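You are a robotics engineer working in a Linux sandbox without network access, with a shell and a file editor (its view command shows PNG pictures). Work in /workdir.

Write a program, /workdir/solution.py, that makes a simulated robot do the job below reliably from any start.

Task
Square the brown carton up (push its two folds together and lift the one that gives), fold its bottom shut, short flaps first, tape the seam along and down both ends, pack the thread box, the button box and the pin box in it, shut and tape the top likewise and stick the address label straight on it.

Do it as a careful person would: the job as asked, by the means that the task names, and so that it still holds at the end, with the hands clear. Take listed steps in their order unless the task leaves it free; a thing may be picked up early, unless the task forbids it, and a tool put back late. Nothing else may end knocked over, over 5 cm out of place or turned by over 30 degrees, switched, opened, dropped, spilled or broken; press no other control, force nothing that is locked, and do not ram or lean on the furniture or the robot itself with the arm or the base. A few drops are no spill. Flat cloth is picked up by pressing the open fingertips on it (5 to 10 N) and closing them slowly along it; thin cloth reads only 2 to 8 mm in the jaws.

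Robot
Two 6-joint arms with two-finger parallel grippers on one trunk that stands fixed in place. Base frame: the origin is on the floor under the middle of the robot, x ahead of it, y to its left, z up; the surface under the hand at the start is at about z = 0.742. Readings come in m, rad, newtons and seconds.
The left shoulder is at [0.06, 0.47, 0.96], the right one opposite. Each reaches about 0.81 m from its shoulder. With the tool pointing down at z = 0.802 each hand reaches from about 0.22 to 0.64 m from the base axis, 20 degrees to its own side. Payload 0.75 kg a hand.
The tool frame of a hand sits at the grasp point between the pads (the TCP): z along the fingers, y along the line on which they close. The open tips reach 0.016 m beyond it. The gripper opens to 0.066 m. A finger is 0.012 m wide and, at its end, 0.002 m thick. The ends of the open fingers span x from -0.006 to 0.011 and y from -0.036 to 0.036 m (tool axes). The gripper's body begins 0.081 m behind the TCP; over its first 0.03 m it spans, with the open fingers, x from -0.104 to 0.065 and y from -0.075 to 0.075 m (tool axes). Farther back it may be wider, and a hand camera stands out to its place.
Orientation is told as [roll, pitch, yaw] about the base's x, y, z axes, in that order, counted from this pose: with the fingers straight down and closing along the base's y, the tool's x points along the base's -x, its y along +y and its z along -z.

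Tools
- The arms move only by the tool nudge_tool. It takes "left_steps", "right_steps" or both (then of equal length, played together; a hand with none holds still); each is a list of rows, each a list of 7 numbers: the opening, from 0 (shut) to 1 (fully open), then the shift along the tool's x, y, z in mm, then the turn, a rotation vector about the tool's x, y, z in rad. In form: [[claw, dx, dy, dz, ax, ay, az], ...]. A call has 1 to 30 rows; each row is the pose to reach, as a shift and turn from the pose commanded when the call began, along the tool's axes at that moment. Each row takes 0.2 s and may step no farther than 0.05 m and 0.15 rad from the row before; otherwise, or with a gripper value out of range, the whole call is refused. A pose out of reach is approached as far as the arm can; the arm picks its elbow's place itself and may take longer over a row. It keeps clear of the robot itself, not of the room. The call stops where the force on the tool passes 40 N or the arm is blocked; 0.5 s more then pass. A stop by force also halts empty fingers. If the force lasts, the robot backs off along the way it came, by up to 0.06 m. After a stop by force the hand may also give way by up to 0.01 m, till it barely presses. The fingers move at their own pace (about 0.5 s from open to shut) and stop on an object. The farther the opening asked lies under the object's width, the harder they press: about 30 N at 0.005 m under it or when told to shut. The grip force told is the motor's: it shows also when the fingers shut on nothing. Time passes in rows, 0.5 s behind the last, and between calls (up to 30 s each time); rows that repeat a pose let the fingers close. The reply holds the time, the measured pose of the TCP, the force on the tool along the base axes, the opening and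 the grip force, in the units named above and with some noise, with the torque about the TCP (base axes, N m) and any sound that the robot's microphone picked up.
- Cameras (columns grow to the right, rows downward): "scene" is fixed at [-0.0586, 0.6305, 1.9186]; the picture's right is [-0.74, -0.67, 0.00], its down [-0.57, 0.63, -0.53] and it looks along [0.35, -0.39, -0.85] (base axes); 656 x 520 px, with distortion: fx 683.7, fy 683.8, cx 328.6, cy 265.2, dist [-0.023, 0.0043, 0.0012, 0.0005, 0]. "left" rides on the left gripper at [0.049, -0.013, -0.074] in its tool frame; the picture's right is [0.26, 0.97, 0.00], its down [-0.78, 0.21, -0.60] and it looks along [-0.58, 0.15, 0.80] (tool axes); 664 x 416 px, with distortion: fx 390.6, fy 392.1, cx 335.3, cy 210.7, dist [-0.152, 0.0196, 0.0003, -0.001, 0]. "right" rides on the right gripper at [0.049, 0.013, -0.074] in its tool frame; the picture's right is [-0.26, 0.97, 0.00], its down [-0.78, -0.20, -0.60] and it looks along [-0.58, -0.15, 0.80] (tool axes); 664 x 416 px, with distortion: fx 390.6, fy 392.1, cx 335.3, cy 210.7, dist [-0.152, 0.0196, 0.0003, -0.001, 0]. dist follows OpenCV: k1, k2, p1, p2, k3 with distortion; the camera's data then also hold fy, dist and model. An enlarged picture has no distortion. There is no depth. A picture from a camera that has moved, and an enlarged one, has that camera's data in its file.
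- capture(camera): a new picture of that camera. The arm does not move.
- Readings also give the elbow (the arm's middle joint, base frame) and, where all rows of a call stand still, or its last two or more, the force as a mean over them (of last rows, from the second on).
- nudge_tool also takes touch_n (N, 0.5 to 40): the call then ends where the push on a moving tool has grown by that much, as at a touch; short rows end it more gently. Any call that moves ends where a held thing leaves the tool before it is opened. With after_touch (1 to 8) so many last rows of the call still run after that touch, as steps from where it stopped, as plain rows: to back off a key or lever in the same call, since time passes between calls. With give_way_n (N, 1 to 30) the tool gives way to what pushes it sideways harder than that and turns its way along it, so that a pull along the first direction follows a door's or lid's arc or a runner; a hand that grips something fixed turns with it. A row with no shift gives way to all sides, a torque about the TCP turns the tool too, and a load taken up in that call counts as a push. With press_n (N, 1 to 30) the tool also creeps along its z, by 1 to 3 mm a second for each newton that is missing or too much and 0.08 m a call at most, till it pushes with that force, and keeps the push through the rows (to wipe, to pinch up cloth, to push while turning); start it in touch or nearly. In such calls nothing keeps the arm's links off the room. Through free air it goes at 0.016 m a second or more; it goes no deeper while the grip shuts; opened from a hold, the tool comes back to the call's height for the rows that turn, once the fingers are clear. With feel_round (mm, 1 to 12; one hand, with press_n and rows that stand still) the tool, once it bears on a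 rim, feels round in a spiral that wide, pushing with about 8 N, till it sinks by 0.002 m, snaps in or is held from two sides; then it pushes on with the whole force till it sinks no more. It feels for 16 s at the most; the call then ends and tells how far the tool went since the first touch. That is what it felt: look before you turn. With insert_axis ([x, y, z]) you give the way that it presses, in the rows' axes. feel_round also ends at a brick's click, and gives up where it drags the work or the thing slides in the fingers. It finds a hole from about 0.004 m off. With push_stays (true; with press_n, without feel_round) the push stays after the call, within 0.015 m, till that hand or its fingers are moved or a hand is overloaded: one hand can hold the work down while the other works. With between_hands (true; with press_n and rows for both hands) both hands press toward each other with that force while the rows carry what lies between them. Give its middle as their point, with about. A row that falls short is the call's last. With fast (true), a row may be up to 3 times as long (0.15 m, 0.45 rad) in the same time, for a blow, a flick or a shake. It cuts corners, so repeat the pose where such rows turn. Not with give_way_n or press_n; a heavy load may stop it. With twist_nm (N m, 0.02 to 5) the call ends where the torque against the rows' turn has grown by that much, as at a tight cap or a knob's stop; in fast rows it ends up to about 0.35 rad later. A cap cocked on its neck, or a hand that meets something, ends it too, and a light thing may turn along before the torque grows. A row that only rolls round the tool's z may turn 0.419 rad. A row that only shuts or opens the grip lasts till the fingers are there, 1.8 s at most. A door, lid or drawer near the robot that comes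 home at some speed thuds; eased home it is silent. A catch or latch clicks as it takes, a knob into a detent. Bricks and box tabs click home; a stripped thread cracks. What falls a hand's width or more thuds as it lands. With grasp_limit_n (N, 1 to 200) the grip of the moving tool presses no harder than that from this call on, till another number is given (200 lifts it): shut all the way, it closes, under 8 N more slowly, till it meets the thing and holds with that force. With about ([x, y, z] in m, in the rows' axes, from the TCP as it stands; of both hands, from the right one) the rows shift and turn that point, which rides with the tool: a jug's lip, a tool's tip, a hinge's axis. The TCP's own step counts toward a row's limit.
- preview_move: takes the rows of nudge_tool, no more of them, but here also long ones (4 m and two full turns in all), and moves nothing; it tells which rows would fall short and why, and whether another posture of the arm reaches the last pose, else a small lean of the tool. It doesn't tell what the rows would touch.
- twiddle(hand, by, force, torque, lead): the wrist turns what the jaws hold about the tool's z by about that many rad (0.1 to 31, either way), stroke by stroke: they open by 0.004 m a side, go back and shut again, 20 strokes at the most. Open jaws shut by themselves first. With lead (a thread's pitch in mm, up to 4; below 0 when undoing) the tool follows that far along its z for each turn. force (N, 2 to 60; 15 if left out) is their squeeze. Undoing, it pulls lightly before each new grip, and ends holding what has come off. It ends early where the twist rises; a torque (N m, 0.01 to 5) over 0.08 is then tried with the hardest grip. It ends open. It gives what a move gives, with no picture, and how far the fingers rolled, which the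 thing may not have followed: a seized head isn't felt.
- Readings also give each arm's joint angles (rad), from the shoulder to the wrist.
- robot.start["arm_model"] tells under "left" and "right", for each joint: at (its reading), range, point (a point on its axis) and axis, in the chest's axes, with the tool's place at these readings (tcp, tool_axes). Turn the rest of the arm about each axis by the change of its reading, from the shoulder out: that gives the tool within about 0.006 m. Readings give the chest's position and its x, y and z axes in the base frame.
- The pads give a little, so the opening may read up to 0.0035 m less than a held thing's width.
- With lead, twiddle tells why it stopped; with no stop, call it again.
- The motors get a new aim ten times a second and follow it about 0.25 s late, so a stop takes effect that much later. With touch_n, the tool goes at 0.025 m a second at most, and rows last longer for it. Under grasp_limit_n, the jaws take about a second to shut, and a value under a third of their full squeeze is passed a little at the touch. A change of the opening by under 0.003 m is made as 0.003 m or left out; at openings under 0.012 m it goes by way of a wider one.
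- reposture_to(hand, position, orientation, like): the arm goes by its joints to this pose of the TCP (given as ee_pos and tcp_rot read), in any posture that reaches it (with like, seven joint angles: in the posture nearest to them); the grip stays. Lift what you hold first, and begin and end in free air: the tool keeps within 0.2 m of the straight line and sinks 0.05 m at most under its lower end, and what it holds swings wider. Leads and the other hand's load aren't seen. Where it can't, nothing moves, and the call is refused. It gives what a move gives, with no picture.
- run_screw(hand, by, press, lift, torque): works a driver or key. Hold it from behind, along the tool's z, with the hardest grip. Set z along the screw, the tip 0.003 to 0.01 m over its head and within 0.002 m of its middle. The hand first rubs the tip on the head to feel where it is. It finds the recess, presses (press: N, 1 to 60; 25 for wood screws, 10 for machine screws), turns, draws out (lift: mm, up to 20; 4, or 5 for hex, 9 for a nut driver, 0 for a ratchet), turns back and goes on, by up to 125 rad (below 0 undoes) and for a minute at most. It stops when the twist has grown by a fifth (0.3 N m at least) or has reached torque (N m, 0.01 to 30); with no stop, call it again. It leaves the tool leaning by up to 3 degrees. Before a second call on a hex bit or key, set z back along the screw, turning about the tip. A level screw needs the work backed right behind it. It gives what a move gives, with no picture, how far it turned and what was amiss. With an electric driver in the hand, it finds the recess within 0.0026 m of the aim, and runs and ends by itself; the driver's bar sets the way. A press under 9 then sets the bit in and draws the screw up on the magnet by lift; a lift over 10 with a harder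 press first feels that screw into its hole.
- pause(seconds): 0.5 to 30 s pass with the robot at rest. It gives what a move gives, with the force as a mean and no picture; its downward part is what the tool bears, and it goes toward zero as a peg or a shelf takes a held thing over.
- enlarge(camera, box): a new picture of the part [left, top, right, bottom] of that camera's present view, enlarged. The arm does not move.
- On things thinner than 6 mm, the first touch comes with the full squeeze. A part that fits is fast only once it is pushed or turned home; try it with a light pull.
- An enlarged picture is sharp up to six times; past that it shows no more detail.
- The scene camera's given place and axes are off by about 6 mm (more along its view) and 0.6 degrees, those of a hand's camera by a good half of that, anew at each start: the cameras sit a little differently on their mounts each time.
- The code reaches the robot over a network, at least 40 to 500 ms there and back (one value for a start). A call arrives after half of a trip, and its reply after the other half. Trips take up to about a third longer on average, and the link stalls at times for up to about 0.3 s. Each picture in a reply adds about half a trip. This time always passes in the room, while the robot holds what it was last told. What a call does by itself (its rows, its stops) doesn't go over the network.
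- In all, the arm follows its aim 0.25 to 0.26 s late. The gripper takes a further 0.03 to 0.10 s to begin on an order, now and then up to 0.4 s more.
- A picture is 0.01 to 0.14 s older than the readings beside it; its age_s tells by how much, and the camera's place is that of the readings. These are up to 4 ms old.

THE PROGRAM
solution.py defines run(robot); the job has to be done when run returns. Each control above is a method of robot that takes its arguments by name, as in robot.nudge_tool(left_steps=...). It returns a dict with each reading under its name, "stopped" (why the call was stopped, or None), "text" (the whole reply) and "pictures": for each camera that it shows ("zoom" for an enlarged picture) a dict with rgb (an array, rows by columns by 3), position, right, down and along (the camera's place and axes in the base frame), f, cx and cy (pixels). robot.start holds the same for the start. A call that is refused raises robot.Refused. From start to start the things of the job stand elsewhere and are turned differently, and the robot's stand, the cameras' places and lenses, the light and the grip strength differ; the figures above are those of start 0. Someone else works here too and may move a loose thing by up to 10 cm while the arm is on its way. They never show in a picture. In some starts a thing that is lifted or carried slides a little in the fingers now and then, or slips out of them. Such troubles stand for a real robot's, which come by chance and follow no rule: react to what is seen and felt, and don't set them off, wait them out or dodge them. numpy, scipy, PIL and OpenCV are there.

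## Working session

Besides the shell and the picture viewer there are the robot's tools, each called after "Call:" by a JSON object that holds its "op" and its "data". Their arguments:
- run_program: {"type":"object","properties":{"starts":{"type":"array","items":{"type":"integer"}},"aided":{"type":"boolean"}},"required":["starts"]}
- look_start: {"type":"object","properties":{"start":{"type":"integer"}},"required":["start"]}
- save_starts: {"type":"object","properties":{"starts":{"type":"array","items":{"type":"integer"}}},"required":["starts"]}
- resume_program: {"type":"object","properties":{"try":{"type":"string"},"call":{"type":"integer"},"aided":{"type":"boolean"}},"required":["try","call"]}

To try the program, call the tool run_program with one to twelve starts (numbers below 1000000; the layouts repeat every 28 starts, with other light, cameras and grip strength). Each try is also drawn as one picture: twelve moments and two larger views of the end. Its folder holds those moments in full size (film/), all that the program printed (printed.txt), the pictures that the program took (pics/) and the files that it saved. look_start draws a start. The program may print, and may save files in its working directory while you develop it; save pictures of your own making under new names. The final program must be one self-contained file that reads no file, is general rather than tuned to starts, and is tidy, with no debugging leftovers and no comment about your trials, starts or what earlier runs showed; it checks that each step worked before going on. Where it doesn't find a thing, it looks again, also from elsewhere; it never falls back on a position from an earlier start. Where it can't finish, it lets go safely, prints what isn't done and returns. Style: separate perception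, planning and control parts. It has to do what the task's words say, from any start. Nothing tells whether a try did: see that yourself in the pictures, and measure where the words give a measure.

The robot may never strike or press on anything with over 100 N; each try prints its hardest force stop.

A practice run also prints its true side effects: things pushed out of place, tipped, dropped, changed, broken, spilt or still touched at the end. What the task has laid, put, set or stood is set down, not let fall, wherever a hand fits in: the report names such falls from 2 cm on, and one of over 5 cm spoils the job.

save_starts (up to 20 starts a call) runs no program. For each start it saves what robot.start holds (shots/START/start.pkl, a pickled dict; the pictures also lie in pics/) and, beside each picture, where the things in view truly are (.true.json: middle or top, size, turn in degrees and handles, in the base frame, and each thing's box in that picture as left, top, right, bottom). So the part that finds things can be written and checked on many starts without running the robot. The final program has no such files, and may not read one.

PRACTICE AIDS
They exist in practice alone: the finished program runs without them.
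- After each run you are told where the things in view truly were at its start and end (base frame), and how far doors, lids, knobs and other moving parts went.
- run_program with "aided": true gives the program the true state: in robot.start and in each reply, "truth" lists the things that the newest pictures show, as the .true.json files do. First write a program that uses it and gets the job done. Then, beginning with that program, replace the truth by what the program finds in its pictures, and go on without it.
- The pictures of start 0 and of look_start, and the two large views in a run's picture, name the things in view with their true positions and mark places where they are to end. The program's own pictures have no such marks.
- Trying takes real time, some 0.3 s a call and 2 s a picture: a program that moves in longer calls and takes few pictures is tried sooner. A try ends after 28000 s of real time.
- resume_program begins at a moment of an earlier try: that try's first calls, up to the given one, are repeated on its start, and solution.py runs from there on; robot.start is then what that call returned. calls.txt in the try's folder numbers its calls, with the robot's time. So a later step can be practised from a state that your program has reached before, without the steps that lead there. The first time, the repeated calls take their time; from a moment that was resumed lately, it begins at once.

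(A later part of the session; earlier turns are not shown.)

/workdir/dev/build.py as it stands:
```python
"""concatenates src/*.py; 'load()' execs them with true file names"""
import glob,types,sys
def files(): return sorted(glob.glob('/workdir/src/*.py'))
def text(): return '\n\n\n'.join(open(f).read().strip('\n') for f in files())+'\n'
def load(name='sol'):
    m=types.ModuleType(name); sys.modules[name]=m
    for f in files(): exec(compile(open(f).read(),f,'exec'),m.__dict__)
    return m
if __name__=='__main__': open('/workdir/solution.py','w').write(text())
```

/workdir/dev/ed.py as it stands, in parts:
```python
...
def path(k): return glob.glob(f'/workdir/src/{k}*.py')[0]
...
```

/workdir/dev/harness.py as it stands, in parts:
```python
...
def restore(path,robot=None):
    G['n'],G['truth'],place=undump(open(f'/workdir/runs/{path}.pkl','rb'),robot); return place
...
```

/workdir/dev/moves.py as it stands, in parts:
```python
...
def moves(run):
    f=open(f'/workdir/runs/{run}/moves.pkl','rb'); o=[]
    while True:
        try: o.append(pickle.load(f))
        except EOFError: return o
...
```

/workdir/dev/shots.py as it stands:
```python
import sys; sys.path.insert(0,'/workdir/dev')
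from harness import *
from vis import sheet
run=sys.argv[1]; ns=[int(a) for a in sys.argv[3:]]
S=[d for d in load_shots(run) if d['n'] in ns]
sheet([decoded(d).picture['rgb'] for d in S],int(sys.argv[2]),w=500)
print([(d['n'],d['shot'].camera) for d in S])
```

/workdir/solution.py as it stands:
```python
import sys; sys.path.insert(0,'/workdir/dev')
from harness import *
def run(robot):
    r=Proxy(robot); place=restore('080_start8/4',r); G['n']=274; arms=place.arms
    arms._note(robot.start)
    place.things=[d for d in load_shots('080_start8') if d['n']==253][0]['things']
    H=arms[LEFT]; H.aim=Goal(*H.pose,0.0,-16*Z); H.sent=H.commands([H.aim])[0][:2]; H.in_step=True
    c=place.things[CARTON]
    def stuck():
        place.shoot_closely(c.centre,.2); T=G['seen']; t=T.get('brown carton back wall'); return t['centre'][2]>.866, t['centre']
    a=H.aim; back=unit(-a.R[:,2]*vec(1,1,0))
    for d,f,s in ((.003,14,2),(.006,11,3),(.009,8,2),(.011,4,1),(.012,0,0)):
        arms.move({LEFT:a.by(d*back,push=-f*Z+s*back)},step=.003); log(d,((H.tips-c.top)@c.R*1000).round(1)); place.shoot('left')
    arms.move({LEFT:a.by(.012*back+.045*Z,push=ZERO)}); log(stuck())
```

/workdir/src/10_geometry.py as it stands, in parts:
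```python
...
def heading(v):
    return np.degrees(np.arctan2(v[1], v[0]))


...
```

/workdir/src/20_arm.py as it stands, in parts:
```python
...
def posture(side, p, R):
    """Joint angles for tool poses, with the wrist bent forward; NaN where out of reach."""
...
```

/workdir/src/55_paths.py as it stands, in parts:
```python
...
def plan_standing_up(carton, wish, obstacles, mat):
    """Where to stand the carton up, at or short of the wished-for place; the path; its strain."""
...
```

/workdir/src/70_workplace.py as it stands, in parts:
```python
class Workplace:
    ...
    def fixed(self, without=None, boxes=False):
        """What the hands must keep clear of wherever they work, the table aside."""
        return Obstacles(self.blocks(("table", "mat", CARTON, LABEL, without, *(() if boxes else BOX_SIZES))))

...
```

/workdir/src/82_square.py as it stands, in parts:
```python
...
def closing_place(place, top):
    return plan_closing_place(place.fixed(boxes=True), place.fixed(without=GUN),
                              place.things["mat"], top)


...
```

```bash
cd /workdir; cat src/80_survey.py; cat src/86_pack.py
```

```text
# ======================================================================================
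# The job
# ======================================================================================

MIDDLE = vec(0.43, 0.03, MAT_Z)
WHOLE_TABLE = (0.2, 0.75, -0.6, 0.65)
LOOKS = (vec(0.3, 0, -1), vec(0.2, 0.7, -1), vec(0.9, 0, -1), vec(0.2, -0.6, -1))


def calibrate(place):
    """Finds the mat, and from pictures of it the errors of both arms and all cameras."""
    for side in SIDES:
        place.rest(side, around(MIDDLE, 0.2))
    shots = [place.shoot("scene")]
    view = View(shots[0].picture, shots[0].balls)
    mat = sightings(Thing(MAT_SHAPE, MIDDLE, LEVEL), [view], WHOLE_TABLE, (-8, 0, 8))[0]
    mat = refine(mat, [view], (0.02, 0.02, 0, 0, 0, 5))
    poster = find_poster(mat, view)
    place.fixtures["poster"] = poster_block(poster) if poster else backdrop(mat.p[0] + 0.17)
    shots.append(place.shoot_closely(mat.p, 0.24))
    for attempt in range(3):
        for side in SIDES:
            for goal in plan_calibration(place.arms[side], mat, place.obstacles(side), 8, attempt):
                place.travel(side, goal)
                shots.append(place.shoot(side))
            place.rest(side, around(mat.p, 0.2))
        calibration = Calibration(mat)
        cameras = [shot.camera for shot in calibration.fit(shots)]
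        if min(map(cameras.count, SIDES)) >= 6 and "scene" in cameras:
            break
        mat = calibration.mat
    else:
        raise Trouble("the pictures of the mat do not agree with one another")
    place.calibration = calibration
    for side in SIDES:
        place.arms.calibrate(side, calibration.offsets(side))
    place.things["mat"] = calibration.mat


def scan(place):
    """Views of the whole table from the scene camera and both hands."""
    middle = place.things["mat"].p
    for side in SIDES:
        place.rest(side, around(middle, 0.2))
    views = [place.view("scene")] + [place.close_view(middle + y * Y, 0.25) for y in (-0.35, 0, 0.35)]
    for (side, y), x in itertools.product(zip(SIDES, (0.35, -0.33)), (-0.06, 0.14)):
        if not place.arms[side].holding:
            views.append(place.look(side, middle + vec(x, y, 0.02), 0.15, LOOKS[0], 0.33))
    return views


def recognise(place, name, views):
    """A thing's likeliest place in the views, and whether they leave no doubt of it."""
    kind, others, fits = KINDS[name], place.others(name), []
    if name in place.things:
        fits.append(best_fit([place.things[name]], views, others))
    if not fits or fits[0][1] < kind.least:
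        thing, fit = find(kind, views, WHOLE_TABLE, others)
        fits.append((right_way_round(thing, views) if name == CARTON else thing, fit))
        if name in place.tumbled and name in BOX_SIZES:
            fits.append(find(on_its_side(name), views, WHOLE_TABLE, others))
    thing, fit = max(fits, key=lambda entry: entry[1] - 0.05 * (entry is not fits[0]))
    print("recognise", name, thing.p.round(3), round(heading(thing.R[:, 0])), [round(float(f[1]), 2) for f in fits])
    return thing, fit >= kind.least


def locate(place, name, views):
    """Finds a thing on the table in the views; failing that, looks again from elsewhere."""
    radius = KINDS[name].radius
    thing, sure = recognise(place, name, views)
    for attempt in range(2 * len(LOOKS)):
        if sure:
            break
        if attempt % len(LOOKS) == 2:
            views = scan(place)
        else:
            side = LEFT if thing.p[1] > 0 else RIGHT
            views = [place.look(side, thing.p, radius, LOOKS[attempt % len(LOOKS)], 0.2 + radius / 2),
                     place.close_view(thing.p, radius + 0.1)] + views[:1] * (attempt > 0)
        thing, sure = recognise(place, name, views)
    if not sure:
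        raise Trouble(f"the {name} is not to be found")
    place.things[name] = thing
    return thing


def find_lost(place, names):
    """Looks for those of the named things that are neither in a hand nor at a known place."""
    for name in names:
        if name not in (*place.things, *(place.arms[side].holding for side in SIDES)):
            place.tumbled.add(name)
            locate(place, name, scan(place))


def has_moved(place, name, views, tolerance=0.004):
    """Looks whether a thing still lies where it was taken to lie."""
    before = place.things[name]
    after = locate(place, name, views)
    return (norm(after.p - before.p) > tolerance
            or abs(wrap(heading(after.R[:, 0]) - heading(before.R[:, 0]), KINDS[name].period)) > 5)


def survey(place):
    views, doubtful = scan(place), []
    for name in KINDS:
        thing, sure = recognise(place, name, views)
        if sure:
            place.things[name] = thing
        else:
            doubtful.append(name)
    for name in doubtful:
        locate(place, name, views)
    del place.fixtures["clutter"]
def turn_over(place):
    """Squeezes the carton between two opposite upright edges and turns it about that diagonal."""
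    arms, carton = place.arms, place.things[CARTON]
    target = plan_packing_place(place.fixed(boxes=True), place.things["mat"], carton)
    stages = turning_over(carton, target)
    place.take_places({side: at_edge(side, *stages[0], out=0.045) for side in SIDES})
    if carton_has_moved(place):
        return
    arms.move(edge_paths(stages[:1], out=0.012))
    arms.settle(*SIDES)
    arms.move(edge_paths(stages[:1]), step=0.004)
    arms.move(edge_paths(stages[:1], 9), hold=2)
    arms.move(edge_paths(stages, 9), step=0.012, spin=0.07, restarts=2)
    arms.move(edge_paths(stages[-1:]), step=0.01)
    arms.move(edge_paths(stages[-1:], out=0.05), step=0.01)
    place.things[CARTON] = target
    inspect(place, guesses=[carton])


def pack(place, name):
    """Takes a box by one end, lowers it into the carton until it nears the floor and lets go."""
    arms, hand = place.arms, place.arms[LEFT]
    if not hand.holding:
        place.rest(RIGHT, around(place.things[CARTON].top, 0.15))
        take_box(place, name, BOX_SIZES[name][0] / 2 - 0.018, range(PACKING[name][1], 22, 4))
        arms.shift(LEFT, 0.04 * Z, step=0.015)
    way_in, way_out = packing_path(place.things[CARTON], hand.held, name)
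    place.travel(LEFT, way_in[0])
    if carton_has_moved(place):
        return
    arms.settle(LEFT)
    arms.move({LEFT: way_in[1:3]}, step=0.02)
    arms.move({LEFT: way_in[3:]}, step=0.008, spin=0.06)
    arms.grip(LEFT, min(1.0, (hand.opening + 0.012) / JAW))
    hand.let_go()
    arms.move({LEFT: way_out}, step=0.02)


def is_packed(place, name):
    """Looks into the carton for a box that is neither on the table nor in the hand."""
    if name in place.things or place.arms[LEFT].holding:
        return False
    for side, direction in ((LEFT, -Z), (RIGHT, 0.3 * X - Z), (LEFT, 0.4 * Y - Z)):
        view = place.look(side, place.things[CARTON].centre, 0.08, direction, 0.28)
        share = share_in_carton(place.things[CARTON], name, [view])
        print("in carton", name, share)
        if share > 0.15:
            return True
    find_lost(place, [name])
    return False


def draw_along(place, target):
    """Pinches the near short flap of the open carton and draws the carton to the target."""
    arms, carton = place.arms, place.things[CARTON]
    above, *path = easiest(LEFT, turning_paths(carton, target), place.fixed())[0]
    place.rest(RIGHT, around(target.top, 0.15))
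    place.travel(LEFT, above)
    if carton_has_moved(place):
        return
    arms.settle(LEFT)
    arms.move({LEFT: path[0]}, step=0.015)
    arms.grip(LEFT, 0.0, hold=4, grasp_limit_n=200)
    arms.move({LEFT: [goal.by(0.004 * Z, grip=0.0) for goal in path] + [path[-1].by(grip=0.0)]},
              step=0.012, spin=0.06)
    arms.grip(LEFT, 0.6)
    arms.shift(LEFT, -0.08 * path[-1].R[:, 2])
    place.things[CARTON] = glide(carton, target, 1)
    inspect(place)


def take_label(place):
    """Pinches the label's free end and peels it off the feeder."""
    arms, hand, feeder = place.arms, place.arms[RIGHT], place.things[FEEDER]
    place.things[FEEDER] = Thing(FEEDER_SHAPE, feeder.p, feeder.R)
    above, goal, *path = easiest(RIGHT, label_grasps(place.things[FEEDER]),
                                 place.fixed(without=FEEDER))[0]
    place.take_places({RIGHT: above})
    if has_moved(place, FEEDER, [place.view(RIGHT), place.close_view(goal.p, 0.14)], 0.002):
        return
    arms.settle(RIGHT)
    arms.move({RIGHT: goal}, step=0.01)
    arms.settle(RIGHT)
    arms.move({RIGHT: path[0]}, hold=2, grasp_limit_n=200)
    arms.move({RIGHT: path[1]}, hold=4)
    arms.move({RIGHT: path[2:]}, step=0.005)
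    hand.hold(LABEL, pinched_label(-90).carried(HOME, hand.pose), LABEL_BALLS)
    feeder = place.things[FEEDER]
    place.things[FEEDER] = Thing(BARE_FEEDER_SHAPE, feeder.p, feeder.R)


def lay_label(place):
    """Lays the label on the carton; the left hand holds it while the right lets go, and wipes."""
    arms, hand, carton = place.arms, place.arms[RIGHT], place.things[CARTON]
    place.take_places({RIGHT: label_path(carton, hand.held, LABEL_LAYING)[0]})
    expected = hand.held.carried(HOME, hand.pose)
    views = [place.look(LEFT, expected.p, 0.06, vec(0.1, -0.6, -1), 0.22), place.close_view(expected.p, 0.12)]
    label, fit = fit_held_label(expected, hand.pose, views, list(place.things.values()))
    print("label", fit, (expected.R.T @ (label.p - expected.p)).round(4), np.degrees(rotvec(expected.R.T @ label.R)).round(1))
    if fit < 0.4:
        hand.let_go()
        raise Trouble("the label is not in the hand")
    hand.hold(LABEL, label, LABEL_BALLS)
    if carton_has_moved(place):
        return
    carton, held = place.things[CARTON], hand.held
    path = label_path(carton, held, LABEL_LAYING)
    arms.move({RIGHT: path[0]}, step=0.01)
    arms.settle(RIGHT)
    arms.move({RIGHT: path[1:]}, step=0.006, spin=0.06)
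    hand.let_go()
    place.things[LABEL] = laid_label(carton)
    wipe = easiest(LEFT, wiping_paths(carton), place.fixed())[0]
    place.travel(LEFT, wipe[0], room=0.012)
    bear_down(place, wipe, 12)
    leave = label_path(carton, held, LABEL_LEAVING, 0.15)
    arms.move({RIGHT: leave[0]}, step=0.004, hold=3)
    arms.move({RIGHT: leave[1]}, step=0.004)
    arms.move({LEFT: wipe[1].by(-0.035 * carton.u, push=-8 * Z)}, step=0.005)
    arms.move({RIGHT: leave[2]}, step=0.01)
    arms.move({LEFT: wipe[1].by(0.047 * carton.u, push=-8 * Z)}, step=0.005)
    lift_off(place, LEFT)


def label_is_on(place):
    """Looks whether the label lies flat and straight on the top of the carton."""
    carton = place.things[CARTON]
    label = laid_label(carton)
    place.rest(RIGHT, around(carton.top, 0.15))
    views = [place.look(LEFT, label.p, 0.07, -Z, 0.22)]
    place.rest(LEFT, around(carton.top, 0.15))
    label, fit = best_fit([label], views + [place.close_view(label.p, 0.14)], [carton])
    print("label on", fit, carton.R.T @ (label.p - carton.top), heading(label.R[:, 0]) - heading(carton.u))
    return fit > 0.5 and norm(label.R[:, 0] - carton.u) < np.radians(8)
```

```bash
cd /workdir; python3 - <<'E'
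import sys; sys.path.insert(0,'/workdir/dev')
from harness import *
f=open(f'/workdir/runs/080_start16/moves.pkl','rb')
while True:
    try: d=pickle.load(f)
    except EOFError: break
    if 169<=d['n']<=178: print(d['n'],d['side'],'sent',d['sent'][-1].round(2),'read',d['read'].round(2),'aim',(d['aim']-d['off']).round(2))
print(JOINT_LOW,JOINT_HIGH)
p=restore('080_start16/2'); print({k:v.p.round(3) for k,v in p.things.items()}); c=p.things[CARTON]
w=closing_place(p,False); t,path,cost=plan_standing_up(c,w,p.fixed(boxes=True),p.things['mat']); print(w.centre,heading(w.u),t.centre,heading(t.u),cost)
for g in path: print(g.p.round(3),g.R[:,2].round(2),g.R[:,0].round(2),posture(LEFT,g.p,g.R).round(2))
E
python3 dev/shots.py 080_start16 3 166 167 168 183 186 188; ls runs/080_start16/film; sed -n '170,178p' runs/080_start16/calls.txt
```

```text
169 left sent [-1.46  0.    2.78  1.66  1.08 -1.19] read [-1.47  0.02  2.77  1.64  1.09 -1.18] aim [-1.46  0.01  2.77  1.64  1.09 -1.18]
170 left sent [-1.46 -0.    2.78  1.66  1.08 -1.19] read [-1.47  0.01  2.77  1.64  1.09 -1.18] aim [-1.46  0.01  2.77  1.64  1.09 -1.18]
171 left sent [-1.03  0.54  2.62  2.26  1.57 -1.6 ] read [-1.04  0.54  2.63  2.25  1.56 -1.6 ] aim [-1.03  0.54  2.62  2.25  1.57 -1.59]
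172 left sent [-1.03  0.54  2.62  2.26  1.57 -1.6 ] read [-1.03  0.54  2.63  2.25  1.57 -1.6 ] aim [-1.03  0.54  2.62  2.25  1.57 -1.59]
173 left sent [-0.9   0.6   1.09  0.08  1.43 -0.42] read [-0.91  0.58  1.08  0.1   1.43 -0.34] aim [-0.91  0.6   1.1   0.07  1.43 -0.41]
174 left sent [-0.9   0.62  1.12  0.05  1.43 -0.48] read [-0.93  0.58  1.09  0.05  1.43 -0.43] aim [-0.91  0.6   1.1   0.07  1.43 -0.41]
175 left sent [-0.88  0.64  1.12  0.07  1.43 -0.46] read [-0.94  0.59  1.1   0.04  1.43 -0.45] aim [-0.91  0.6   1.1   0.07  1.43 -0.41]
177 left sent [-0.89  0.64  1.12  0.08  1.41 -0.45] read [-0.89  0.63  1.12  0.08  1.4  -0.45] aim [-0.95  0.59  1.09  0.05  1.41 -0.44]
178 left sent [-0.89  0.6   0.98  0.08  1.56 -0.46] read [-0.89  0.62  0.99  0.08  1.56 -0.46] aim [-0.95  0.58  0.96  0.05  1.56 -0.45]
[-1.9   -1.815  0.1   -3.05  -1.83  -3.05 ] [1.9    1.2217 3.1    3.05   2.199  3.05  ]
{'mat': array([0.413, 0.102, 0.742]), 'carton': array([0.415, 0.247, 0.745]), 'tape gun': array([ 0.585, -0.255,  0.769]), 'label feeder': array([ 0.35 , -0.191,  0.816]), 'button box': array([0.294, 0.493, 0.756]), 'pin box': array([0.522, 0.537, 0.752]), 'thread box': array([0.398, 0.604, 0.759])}
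[ 0.395  -0.01    0.8612] -26.999999999999993 [ 0.395  -0.01    0.8612] -26.999999999999993 0.2636464197493526
[0.265 0.298 0.894] [ 0.91 -0.03 -0.42] [ 0.04  1.   -0.  ] [-1.43  0.01  2.78  1.57  1.1  -1.18]
[0.302 0.297 0.892] [ 0.94 -0.03 -0.34] [0.04 1.   0.  ] [-1.26  0.12  2.75  1.82  1.14 -1.3 ]
[0.331 0.296 0.89 ] [ 0.98 -0.03 -0.17] [0.04 1.   0.  ] [-1.15  0.34  2.71  2.01  1.36 -1.49]
[0.368 0.295 0.887] [ 1.   -0.04 -0.  ] [0.04 1.   0.  ] [-1.    0.54  2.62  2.18  1.58 -1.58]
[0.368 0.295 0.957] [ 1.   -0.04 -0.  ] [0.04 1.   0.  ] [-1.    0.18  2.66  2.16  1.4  -1.33]
[0.379 0.184 0.976] [ 0.69  0.21 -0.69] [-0.49  0.84 -0.24] [-1.07  0.16  1.87  0.91  1.12 -0.56]
[0.389 0.073 0.935] [ 0. -0. -1.] [-0.89  0.45 -0.  ] [-0.88  0.6   1.1   0.    1.44 -0.41]
[0.389 0.073 0.913] [ 0. -0. -1.] [-0.89  0.45 -0.  ] [-0.88  0.61  1.15  0.    1.38 -0.41]
[(166, 'scene'), (167, 'left'), (168, 'right'), (188, 'scene')]
00_0s.png
01_30s.png
02_58s.png
03_84s.png
04_115s.png
05_146s.png
06_190s.png
07_248s.png
08_314s.png
09_395s.png
10_494s.png
11_585s.png
170 372.9 s nudge_tool
171 375.2 s nudge_tool
172 376.9 s nudge_tool
173 381.6 s nudge_tool
174 382.5 s nudge_tool
175 383.4 s nudge_tool
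176 384.6 s nudge_tool
177 385.8 s nudge_tool
178 388.2 s nudge_tool
```

View /workdir/view/a.png

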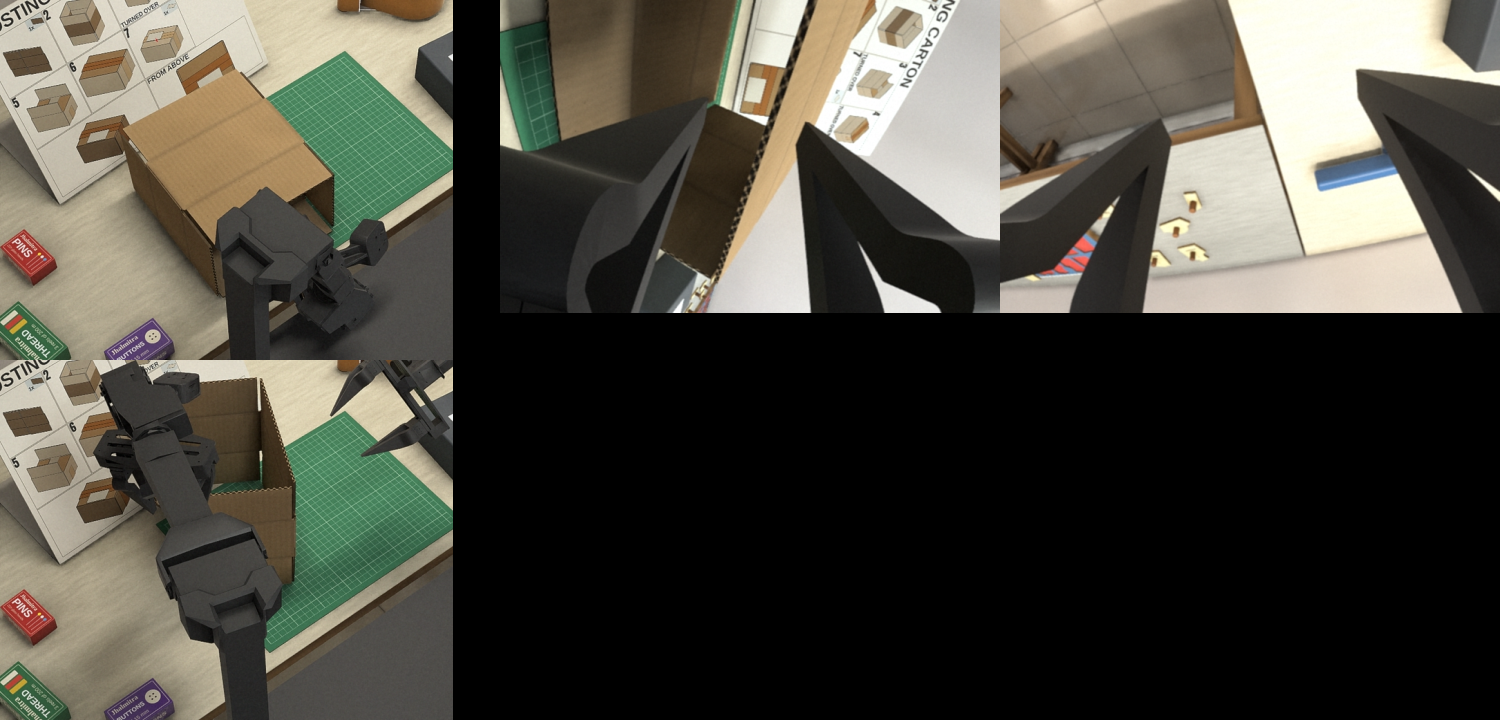

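```bash
cd /workdir; grep -n "^def \|^class \|^[A-Z_]* = " src/30_vision.py src/35_shapes.py src/40_calibration.py | cut -c1-150; sed -n '/^def sightings/,/^def right_way/p' src/3*.py
```

```text
src/30_vision.py:5:class View:
src/30_vision.py:87:def camera_pose(picture):
src/30_vision.py:92:def untinted(hue, width=0.1):
src/30_vision.py:96:COLOURS = {
src/30_vision.py:111:class Solid(NamedTuple):
src/30_vision.py:119:def slab(x, y, z, colour):
src/30_vision.py:123:def disc(centre, radius, z, colour, corners=24):
src/30_vision.py:129:class Shape:
src/30_vision.py:156:class Thing:
src/30_vision.py:215:class Outline:
src/30_vision.py:296:def evidence(thing, views, width, others=()):
src/30_vision.py:300:def score(thing, views, width, others=()):
src/30_vision.py:304:def agreement(thing, views, others=(), least=15):
src/30_vision.py:310:def robust_step(misses, slopes, weights, x, rounds=8):
src/30_vision.py:319:def refine(thing, views, spread, others=(), reaches=(0.012, 0.008, 0.005, 0.003, 0.002)):
src/30_vision.py:344:def sweep(thing, views, entry, amounts, width, others=()):
src/30_vision.py:352:def fill(image, corners, value):
src/30_vision.py:356:def covered(view, pixels, colour, things):
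src/30_vision.py:368:def sightings(thing, views, region, turns, others=(), count=5, cell=0.004):
src/30_vision.py:414:def silhouette_matches(thing, middle, view, colour, turns, reach, count=3):
src/35_shapes.py:7:MAT_SHAPE = Shape([slab(*np.outer(MAT_HALF, (-1, 1)), (-0.0005, 0), "green")], 0.006)
src/35_shapes.py:8:POSTER_SHAPE = Shape([slab((0, 0.305), (-0.215, 0.215), (-0.003, 0), "white")], 0.01)
src/35_shapes.py:11:SHORT_FLAP_DROP = 0.004
src/35_shapes.py:17:def carton_links(joints):
src/35_shapes.py:32:def carton_shape():
src/35_shapes.py:42:CARTON_SHAPE = carton_shape()
src/35_shapes.py:45:class Carton(Thing):
src/35_shapes.py:81:def lying_carton(x, y, yaw, corner_angle=2.0):
src/35_shapes.py:86:def standing_carton(centre, yaw, upper=(0, 0, 0, 0), lower_shut=False):
src/35_shapes.py:93:def box_shape(length, width, height, colour):
src/35_shapes.py:98:BOX_SIZES = {"thread box": vec(0.105, 0.052, 0.034), "button box": vec(0.082, 0.048, 0.032),
src/35_shapes.py:100:BOX_SHAPES = {name: box_shape(*size, colour)
src/35_shapes.py:106:GUN_Z = TABLE_Z + 0.029
src/35_shapes.py:107:GUN_SHAPE = Shape([
src/35_shapes.py:122:LABEL_SOLID = slab((-LABEL_LENGTH / 2, LABEL_LENGTH / 2), (-LABEL_WIDTH / 2, LABEL_WIDTH / 2),
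src/35_shapes.py:124:FEEDER_SOLID = slab((-0.016, 0.091), (-0.059, 0.059), (TABLE_Z - LABEL_Z, -0.0005), "dark")
src/35_shapes.py:125:LABEL_SHAPE = Shape([LABEL_SOLID], 0.004)
src/35_shapes.py:126:FEEDER_SHAPE = Shape([FEEDER_SOLID, LABEL_SOLID], 0.005)
src/35_shapes.py:127:BARE_FEEDER_SHAPE = Shape([FEEDER_SOLID], 0.005)
src/35_shapes.py:130:class Kind(NamedTuple):
src/35_shapes.py:139:KINDS = {CARTON: Kind(lying_carton(0, 0, 0), 0.22, 360, 0.55),
src/35_shapes.py:146:def on_table(thing):
src/35_shapes.py:150:def in_hand(hand_pose, slides, swings):
src/35_shapes.py:161:def best_fit(trials, views, others=(), spread=on_table):
src/35_shapes.py:168:def find(kind, views, region, others=()):
src/35_shapes.py:174:def box_extent(name, box):
src/35_shapes.py:180:def on_its_side(name):
src/35_shapes.py:185:def share_in_carton(carton, name, views):
src/35_shapes.py:194:def tape_marks(carton, views):
src/35_shapes.py:211:def slit_darkness(carton, views):
src/35_shapes.py:224:def right_way_round(carton, views):
src/35_shapes.py:230:def fit_carton(carton, views, others, loose=()):
src/35_shapes.py:240:def track_carton(guesses, views, others, loose=()):
src/35_shapes.py:250:def fit_held_gun(gun, hand_pose, views, others):
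src/35_shapes.py:257:def fit_held_label(label, hand_pose, views, others):
src/35_shapes.py:268:def find_poster(mat, view):
src/40_calibration.py:5:def corrected(side, q, offsets, pose):
src/40_calibration.py:12:class Shot(NamedTuple):
src/40_calibration.py:20:class Calibration:
def sightings(thing, views, region, turns, others=(), count=5, cell=0.004):
    """Where in a region of the table the thing may lie, turned by any of turns, best first.

    Each of its colours is mapped as from above and matched with bands along its borders.
    """
    margin, (x0, x1, y0, y1) = 0.24, region
    xs, ys = np.arange(x0 - margin, x1 + margin, cell), np.arange(y0 - margin, y1 + margin, cell)
    half = int(margin / cell)
    tops = [block.centre[2] + np.abs(block.axes[2]) @ block.half for block in thing.blocks()]
    maps = {}
    for colour in set(thing.shape.colours) - {""}:
        height = np.mean(np.array(tops)[thing.shape.colours == colour])
        grid = np.stack(np.meshgrid(xs, ys, [height], indexing="ij"), -1)[:, :, 0]
        total, seen = 0.0, 0.5
        for view in views:
            pixels = view.project(grid)
            clear = view.clear(pixels) & ~covered(view, pixels, colour, others)
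            total = total + clear * (view.read(view.colour(colour), pixels) - 0.3)
            seen = seen + clear
        maps[colour] = (total / seen).astype(np.float32)
    found = []
    for angle in turns:
        trial = thing.at(R=turn(Z, angle) @ thing.R)
        plan = np.full((2 * half + 1,) * 2, 255, np.uint8)
        for index in np.argsort(tops):
            if thing.shape.colours[index] in maps:
                corners = (trial.corners(index) - trial.p)[:, 1::-1] / cell + half
                fill(plan, corners, list(maps).index(thing.shape.colours[index]))
        votes = 0.0
        for number, colour_map in enumerate(maps.values()):
            mask, band = (plan == number).astype(np.uint8), np.ones((9, 9), np.uint8)
            pattern = 2.0 * mask - cv2.erode(mask, band) - cv2.dilate(mask, band)
            votes = votes + cv2.matchTemplate(colour_map, pattern.astype(np.float32), cv2.TM_CCORR)
        for _ in range(2):
            i, j = np.unravel_index(votes.argmax(), votes.shape)
            found.append((votes[i, j], angle, trial.at(p=vec(xs[i + half], ys[j + half],
                                                             thing.p[2]))))
            votes[max(i - 10, 0):i + 11, max(j - 10, 0):j + 11] = -np.inf
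    best = []
    for _, angle, trial in sorted(found, key=lambda entry: -entry[0]):
        if all(norm(trial.p - other.p) > 0.025 or abs(wrap(angle - other_angle)) > 25
               for other_angle, other in best):
            best.append((angle, trial))
    return [trial for _, trial in best[:count]]


def silhouette_matches(thing, middle, view, colour, turns, reach, count=3):
    """The thing, turned about middle and slid by up to reach, where its silhouette fits best."""
    colours = (view.colour(colour) - 0.4) * (1 - view.hidden)
    slopes = np.array([view.project(middle + 0.01 * axis) - view.project(middle) for axis in (X, Y)]).T / 0.01
    span = int(reach * norm(slopes).max())
    padded = cv2.copyMakeBorder(colours, *[span] * 4, cv2.BORDER_CONSTANT, value=0)
    found = []
    for angle in turns:
        trial = thing.carried((middle, LEVEL), (middle, turn(Z, angle)))
        mask = np.zeros(colours.shape, np.uint8)
        for index in range(len(trial.axes)):
            fill(mask, view.project(trial.corners(index)), 1)
        band = np.ones((2 * int(0.012 * norm(slopes).max()) + 1,) * 2, np.uint8)
        pattern = 2.0 * mask - cv2.erode(mask, band) - cv2.dilate(mask, band)
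        votes = cv2.matchTemplate(padded, pattern.astype(np.float32), cv2.TM_CCORR)
        row, column = np.unravel_index(votes.argmax(), votes.shape)
        shift = np.linalg.solve(slopes, vec(column, row) - span)
        found.append((votes[row, column], trial.at(trial.p + np.r_[shift, 0])))
    return [trial for _, trial in sorted(found, key=lambda entry: -entry[0])[:count]]
# ======================================================================================
# Perception: the things of the job
# ======================================================================================

TABLE_Z, MAT_Z = 0.74, 0.742
MAT_HALF, MAT_TINT = vec(0.145, 0.19), vec(-0.385, 0.37)
MAT_SHAPE = Shape([slab(*np.outer(MAT_HALF, (-1, 1)), (-0.0005, 0), "green")], 0.006)
POSTER_SHAPE = Shape([slab((0, 0.305), (-0.215, 0.215), (-0.003, 0), "white")], 0.01)

LENGTH, WIDTH, HEIGHT, FLAP, CARD = 0.2, 0.14, 0.096, 0.0712, 0.0034
SHORT_FLAP_DROP = 0.004
FRONT, FAR_END, BACK, NEAR_END = range(4)
UPPER, LOWER = 1, 5
SHORT_FLAPS, LONG_FLAPS = (UPPER + FAR_END, UPPER + NEAR_END), (UPPER + FRONT, UPPER + BACK)


def carton_links(joints):
    """Frames of the walls, upper and lower flaps: x along the wall, z out of the carton."""
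    side = WIDTH * blend(X, Y, joints[0])
    corners = np.array([ZERO, LENGTH * X, LENGTH * X + side, side]) - LENGTH / 2 * X
    along = unit(np.roll(corners, -1, 0) - corners)
    out = np.cross(along, Z)
    walls = np.stack([along, np.tile(Z, (4, 1)), out], -1)
    middles = (corners + np.roll(corners, -1, 0)) / 2 + CARD / 2 * out
    hinges = (HEIGHT / 2 - SHORT_FLAP_DROP * vec(0, 1, 0, 1))[:, None] * Z
    upper = walls @ about(0, -np.radians(joints[UPPER:UPPER + 4]))
    lower = walls @ about(2, np.pi) @ about(0, -np.radians(joints[LOWER:LOWER + 4]))
    return np.vstack([walls, upper, lower]), np.vstack([middles, middles + hinges,
                                                        middles - hinges])


def carton_shape():
    card = (-CARD / 2, CARD / 2)
    long_wall = slab((-LENGTH / 2, LENGTH / 2), (-HEIGHT / 2, HEIGHT / 2), card, "card")
    low = HEIGHT / 2 - SHORT_FLAP_DROP
    short_wall = slab((-WIDTH / 2, WIDTH / 2), (-low, low), card, "card")
    long_flap = slab((-LENGTH / 2, LENGTH / 2), (0, FLAP), card, "card")
    short_flap = slab((0.004 - WIDTH / 2, WIDTH / 2 - 0.004), (0, FLAP), card, "card")
    return Shape([long_wall, short_wall] * 2 + [long_flap, short_flap] * 4, 0.01, carton_links)


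CARTON_SHAPE = carton_shape()


class Carton(Thing):
    """The carton. Its frame lies on the inside of the front wall: u along it, v into the carton
    and w toward the upper flaps. Its joints are the angle between the walls, then how far each
    upper and each lower flap is folded in."""

    @property
    def u(self):
        return self.R[:, 0]

    @property
    def v(self):
        return self.R[:, 1]

    @property
    def corner_angle(self):
        return self.joints[0]

    @property
    def is_rigid(self):
        """Whether it stands on its taped bottom."""
        return bool(self.joints[LOWER] > 45)

    @property
    def centre(self):
        return self.p + WIDTH / 2 * blend(self.u, self.v, self.corner_angle)

    @property
    def top(self):
        return self.centre + HEIGHT / 2 * self.R[:, 2]

    def with_joints(self, first, *angles):
        joints = self.joints.copy()
        joints[first:first + len(angles)] = angles
        return self.at(joints=joints)


def lying_carton(x, y, yaw, corner_angle=2.0):
    R = turn(Z, yaw) @ turn(X, 90)
    return Carton(CARTON_SHAPE, vec(x, y, MAT_Z + CARD), R, [corner_angle] + [0] * 8)


def standing_carton(centre, yaw, upper=(0, 0, 0, 0), lower_shut=False):
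    R = turn(Z, yaw)
    height = MAT_Z + HEIGHT / 2 + (CARD / 2 if lower_shut else FLAP)
    p = vec(centre[0], centre[1], height) - WIDTH / 2 * R[:, 1]
    return Carton(CARTON_SHAPE, p, R, [90, *upper] + [90 * lower_shut] * 4)


def box_shape(length, width, height, colour):
    return Shape([slab((-length / 2, length / 2), (-width / 2, width / 2),
                       (-height / 2, height / 2), colour)], 0.005)


BOX_SIZES = {"thread box": vec(0.105, 0.052, 0.034), "button box": vec(0.082, 0.048, 0.032),
             "pin box": vec(0.072, 0.044, 0.026)}
BOX_SHAPES = {name: box_shape(*size, colour)
              for (name, size), colour in zip(BOX_SIZES.items(), ("green", "purple", "red"))}

# The gun's frame: origin in the middle of the roll, x toward the roller, z along the roll's axis.
ROLLER, ROLLER_RADIUS = vec(0.104, -0.058, 0), 0.0125
HANDLE_WIDTH, GUN_MASS = 0.02, 0.45
GUN_Z = TABLE_Z + 0.029
GUN_SHAPE = Shape([
    disc(vec(0, 0), 0.055, (-0.024, 0.024), "tape"),
    disc(vec(0, 0), 0.037, (0.024, 0.025), "blue"),
    slab((-0.191, -0.06), (-0.0355, -0.0145), (-0.0155, 0.0155), "blue"),
    disc(ROLLER[:2], ROLLER_RADIUS, (-0.024, 0.024), "tape", 12),
    Solid(np.array([(0.0485, 0.023), (0.0925, -0.064), (0.0935, -0.0635), (0.0495, 0.0235)]),
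          -0.024, 0.024, "tape"),
    Solid(np.array([(0.0945, -0.0335), (0.112, -0.05), (0.113, -0.049), (0.0955, -0.0325)]),
          -0.024, 0.024, "tape"),
    Solid(np.array([(-0.075, -0.04), (0.1, -0.066), (0.115, -0.055), (0.1, -0.03), (0, 0.015),
                    (-0.075, 0.015)]), -0.029, -0.027, ""),
], 0.006)

# The label's frame: x from the end that is free on the feeder to the other end.
LABEL_LENGTH, LABEL_WIDTH, LABEL_Z = 0.1, 0.062, TABLE_Z + 0.0755
LABEL_SOLID = slab((-LABEL_LENGTH / 2, LABEL_LENGTH / 2), (-LABEL_WIDTH / 2, LABEL_WIDTH / 2),
                   (-0.0003, 0), "white")
FEEDER_SOLID = slab((-0.016, 0.091), (-0.059, 0.059), (TABLE_Z - LABEL_Z, -0.0005), "dark")
LABEL_SHAPE = Shape([LABEL_SOLID], 0.004)
FEEDER_SHAPE = Shape([FEEDER_SOLID, LABEL_SOLID], 0.005)
BARE_FEEDER_SHAPE = Shape([FEEDER_SOLID], 0.005)


class Kind(NamedTuple):
    """A thing that lies loose on the table, and how well its outline must agree with pictures."""
    model: Thing
    radius: float
    period: int
    least: float


CARTON, GUN, FEEDER, LABEL = "carton", "tape gun", "label feeder", "label"
KINDS = {CARTON: Kind(lying_carton(0, 0, 0), 0.22, 360, 0.55),
         GUN: Kind(Thing(GUN_SHAPE, GUN_Z * Z, LEVEL), 0.17, 360, 0.42),
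         FEEDER: Kind(Thing(FEEDER_SHAPE, LABEL_Z * Z, LEVEL), 0.11, 360, 0.42),
         **{name: Kind(Thing(BOX_SHAPES[name], (TABLE_Z + size[2] / 2) * Z, LEVEL), 0.07, 180, 0.55)
            for name, size in BOX_SIZES.items()}}


def on_table(thing):
    return np.r_[0.02, 0.02, 0, 0, 0, 10, np.zeros(len(thing.joints))]


def in_hand(hand_pose, slides, swings):
    """How far a held thing may have slid along and swung about each of the tool's axes."""
    p, R = hand_pose

    def spread(thing):
        return ([np.r_[slide * axis, ZERO] for slide, axis in zip(slides, R.T)]
                + [swing * np.r_[np.radians(np.cross(axis, thing.p - p)), axis]
                   for swing, axis in zip(swings, R.T)])
    return spread


def best_fit(trials, views, others=(), spread=on_table):
    """Refines each trial; gives the best and its agreement with the views."""
    fits = [refine(trial, views, spread(trial), others) for trial in trials]
    best = max(fits, key=lambda fit: score(fit, views, 0.002, others))
    return best, agreement(best, views, others)


def find(kind, views, region, others=()):
    """A thing's best place in a region of the table, and its agreement with the views."""
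    trials = sightings(kind.model, views, region, np.arange(0, kind.period, 10), others)
    return best_fit(trials, views, others)


def box_extent(name, box):
    """Length, width and height of a box as it lies."""
    length, width, height = BOX_SIZES[name]
    return vec(length, width, height) if abs(box.R[2, 2]) > 0.7 else vec(length, height, width)


def on_its_side(name):
    model = KINDS[name].model.at((TABLE_Z + BOX_SIZES[name][1] / 2) * Z, turn(X, 90))
    return KINDS[name]._replace(model=model)


def share_in_carton(carton, name, views):
    """How much of a box's top the views show inside the open carton, at the most."""
    size, colour = BOX_SIZES[name], BOX_SHAPES[name].colours[0]
    along, across = np.meshgrid(np.arange(-0.095, 0.096, 0.005), np.arange(-0.065, 0.066, 0.005))
    points = carton.centre + np.stack([along, across, np.full_like(along, -0.012)], -1) @ carton.R.T
    return max(view.read(view.colour(colour), view.project(points)).sum()
               for view in views) * 0.005 ** 2 / (size[0] * size[1])


def tape_marks(carton, views):
    """By how much the middle is warmer in colour than the sides: up the near end, along the seam
    and down the far end. NaN where no view shows it."""
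    end = LENGTH / 2 + CARD
    stations = ([(-end, z, -X) for z in (-0.024, -0.012)]
                + [(x, CARD / 2, Z) for x in np.linspace(-0.085, 0.085, 6)]
                + [(end, z, X) for z in (-0.012, -0.024)])
    marks = np.full(len(stations), np.nan)
    for view, (index, (x, z, out)) in itertools.product(views, enumerate(stations)):
        points = carton.top + np.array([(x, y, z) for y in (-0.05, -0.04, -0.009, 0.009, 0.04, 0.05)]) @ carton.R.T
        pixels = view.project(points[None])
        if unit(view.position - points[2]) @ carton.R @ out > 0.25 and view.clear(pixels).all():
            warmth = view.read(view.warmth, pixels)[0]
            marks[index] = np.fmax(marks[index], warmth[2:4].min() - np.median(warmth[[0, 1, 4, 5]]))
    return marks


def slit_darkness(carton, views):
    """How much darker the views are where the slits between the flat carton's flaps should be."""
    across = WIDTH - LENGTH / 2 - 0.002 + np.linspace(-0.012, 0.012, 13)
    points = np.array([[carton.point(vec(s, 0.006, sign * w)) for s in across]
                       for sign in (-1, 1) for w in np.linspace(0.06, 0.11, 6)])
    total = 0.0
    for view in views:
        pixels = view.project(points)
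        light = view.read(view.light, pixels)[view.clear(pixels).all(1)]
        total += np.clip(light[:, [0, -1]].min(1) - light[:, 3:-3].min(1), 0, 0.4).sum()
    return total


def right_way_round(carton, views):
```

```bash
cd /workdir; sed -n '/^def right_way_round/,/^def find_poster/p' src/35_shapes.py; sed -n '/^def agreement/,/^def fill/p' src/30_vision.py; grep -n "CLUTTER\|^TABLE\|^STAND" -A1 src/50_planning.py; sed -n '/^def plan_look/,/^def plan_rest/p' src/50_planning.py;  sed -n '/^def box_balls/,$p' src/55_paths.py; python3 dev/shots.py 080_start13 4 360 361 364 365
```

```text
def right_way_round(carton, views):
    """The flat carton looks the same when turned by half a turn, save for its slits."""
    other = carton.at(carton.p + WIDTH * carton.u, turn(Z, 180) @ carton.R)
    return max((carton, other), key=lambda trial: slit_darkness(trial, views))


def fit_carton(carton, views, others, loose=()):
    """Fits the carton's place, and its joints; those named in loose may be at any angle."""
    spread = np.r_[0.01, 0.01, 0, 0, 0, 5, 4, [5] * 4, [0] * 4]
    carton = refine(carton, views, spread, others, (0.02, 0.012, 0.008))
    for joint in loose:
        angles = np.arange(5, 130, 8) if joint == 0 else np.arange(-14, 91, 8)
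        carton = sweep(carton, views, 6 + joint, angles - carton.joints[joint], 0.004, others)
    return refine(carton, views, spread, others, (0.008, 0.005, 0.003, 0.002))


def track_carton(guesses, views, others, loose=()):
    """The carton as the views show it, and its agreement; the first view is the scene's."""
    fits = [fit_carton(guesses[0], views, others, loose)]
    if agreement(fits[0], views, others) < 0.5:
        fits += [fit_carton(trial, views, others, loose) for guess in guesses
                 for trial in silhouette_matches(guess, guess.centre, views[0], "card", range(-50, 51, 10), 0.13)]
    best = max(fits, key=lambda fit: score(fit, views, 0.003, others))
    return best, agreement(best, views, others)


def fit_held_gun(gun, hand_pose, views, others):
    """The gun as it hangs in the fingers, about whose closing line it may have swung."""
    p, R = hand_pose
    trials = [gun.carried((p, LEVEL), (p, turn(R[:, 1], swing))) for swing in (0, -8, 8, -18, 18)]
    return best_fit(trials, views, others, in_hand(hand_pose, (0.004, 0.001, 0.004), (0.7, 4, 0.7)))


def fit_held_label(label, hand_pose, views, others):
    """The label as it lies between the pads, were it not to droop; and its agreement."""
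    tips = (hand_pose[0] + TIP * hand_pose[1][:, 2], hand_pose[1])
    across, normal = label.R[:, 1], label.R[:, 2]
    trials = [label.carried((tips[0], LEVEL), (tips[0], turn(across, droop) @ turn(normal, skew)))
              for droop in (0, 10, 22) for skew in (0, -10, 10)]
    seen, fit = best_fit(trials, views, others, in_hand(tips, (0.004, 0.001, 0.004), (6, 6, 1)))
    flat = rot(np.cross(seen.R[:, 2], normal))
    return seen.carried((tips[0], LEVEL), (tips[0], flat)), fit


def find_poster(mat, view):
def agreement(thing, views, others=(), least=15):
    """The share of the thing's outline that the views bear out."""
    values = evidence(thing, views, 0.003, others)
    return values.sum() / max(len(values), least)


def robust_step(misses, slopes, weights, x, rounds=8):
    """The change of x that best cancels the misses, outliers aside, and keeps x near zero."""
    step = np.zeros(len(x))
    for _ in range(rounds):
        trusted = slopes.T * (weights / (1 + (misses + slopes @ step) ** 2))
        step = np.linalg.solve(trusted @ slopes + np.eye(len(x)), -trusted @ misses - x)
    return step


def refine(thing, views, spread, others=(), reaches=(0.012, 0.008, 0.005, 0.003, 0.002)):
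    """Moves a thing until its outline lies on the edges in the views.

    spread tells for each entry of a change how far the thing may be off, where 0 holds it; or
    it lists whole changes by which the thing may be off.
    """
    steps = np.diag(spread)[np.flatnonzero(spread)] if np.ndim(spread) == 1 else np.array(spread)
    x = np.zeros(len(steps))
    for reach in reaches:
        now = thing.changed(x @ steps)
        outlines = [Outline(now, view, others) for view in views]
        found, weights = zip(*(outline.matches(reach) for outline in outlines))

        def misses(body):
            return np.concatenate([
                dot(o.view.project(body.edge_points(o.index)) - pixels, o.normals) / o.scale
                for o, pixels in zip(outlines, found)]) / (reach / 3)

        start = misses(now)
        slopes = np.array([misses(thing.changed((x + 0.01 * e) @ steps)) - start
                           for e in np.eye(len(x))]).T / 0.01
        x = x + robust_step(start, slopes, 0.5 * np.concatenate(weights), x)
    return thing.changed(x @ steps)


def sweep(thing, views, entry, amounts, width, others=()):
    """The thing changed in one entry by the best of the amounts, if that is clearly better."""
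    change = np.eye(6 + len(thing.joints))[entry]
    trials = [thing.changed(amount * change) for amount in amounts]
    return max([thing] + trials,
               key=lambda trial: score(trial, views, width, others) + 4 * (trial is thing))


def fill(image, corners, value):
5:TABLE = Block(vec(0.7, 0, TABLE_Z - 0.2), vec(0.5, 1.2, 0.2))
6:STAND = [Block(vec(-0.022, 0, 0.633), vec(0.2, 0.7, 0.2))] + [
7-    Block(vec(0.06, y, z), half) for y in (-0.47, 0.47)
--
9:CLUTTER = Block(vec(0.7, 0, TABLE_Z), vec(0.5, 0.7, 0.08))
10-
def plan_look(hand, targets, direction, distance, obstacles, scene_eye):
    """A goal from which the hand's camera sees the targets, roughly along a direction."""
    random = np.random.default_rng(0)
    directions = unit(unit(direction) + random.normal(size=(1500, 3)) * 0.3)
    factors = random.uniform(0.8, 1.4, len(directions))
    q, eyes, used = camera_postures(hand, targets.mean(0), directions, distance * factors,
                                    obstacles, random)
    cost = (joint_distance(q, hand.aimed_q) + 1.2 * norm(directions[used] - unit(direction))
            + 0.7 * np.abs(factors[used] - 1) + blocked_share(eyes, targets, obstacles.balls)
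            + 0.6 * blocked_share(scene_eye, targets, Chain(hand.side, q).silhouette(1.0)))
    return posture_goal(hand.side, q[cost.argmin()], 1.0 if hand.cargo is None else None)


def plan_rest(hand, targets, obstacles, scene_eye):
def box_balls(name):
    length, width, height = BOX_SIZES[name]
    return np.array([(x, 0, 0, np.hypot(width, height) / 2)
                     for x in np.linspace(-1, 1, 3) * (length - width) / 2])


def box_grasps(box, size, along, tilts):
    """Paths down to a box from either end, to take it so far along from its middle."""
    for tilt, sign in itertools.product(tilts, (1, -1)):
        ahead = sign * box.R[:, 0]
        point = box.p + along * ahead + (size[2] / 2 - 0.016) * Z
        goal = tips_at(point, within_reach(LEFT, point + 0.06 * Z, aimed(heading(ahead), tilt), reach=0.595), 1.0, ZERO)
        yield [goal.by(0.06 * Z), goal]


def plan_parking(hand, keep_clear, obstacles, mat):
    """A goal at which the hand sets the box that it holds down out of the way."""
    box = hand.held.carried(HOME, hand.pose)
    up = max((*box.R.T[1:], *-box.R.T[1:]), key=lambda axis: axis[2])
    box = box.at(R=rot(np.arccos(min(up[2], 1)) * unit(np.cross(up, Z))) @ box.R)
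    height = TABLE_Z + box_extent(hand.holding, box)[2] / 2
    trials = [box.at(vec(x, y, height), turn(Z, angle) @ box.R)
              for x in np.arange(mat.p[0] - 0.09, 0.62, 0.025)
              for y in np.arange(0.28, mat.p[1] + 0.54, 0.025) for angle in range(-60, 61, 30)]
    trials.sort(key=lambda trial: norm(trial.p - box.p) + 0.1 * np.abs(trial.R[1, 0]))
    for room in (0.04, 0.02):
        for trial in trials:
            if min(Obstacles(trial.blocks()).gap(*keep_clear) + 0.015, obstacles.gap(*footprint(trial))) > room:
                R = trial.R @ hand.held.R.T
                goal = Goal(trial.p - R @ hand.held.p, R, 1.0, ZERO)
                if strain({LEFT: [goal.by(0.05 * Z), goal]}, obstacles) < 0.2:
                    return goal._replace(grip=None)
    raise Trouble("there is no room to set a box aside")
[(360, 'left'), (361, 'scene'), (364, 'left'), (365, 'scene')]
```

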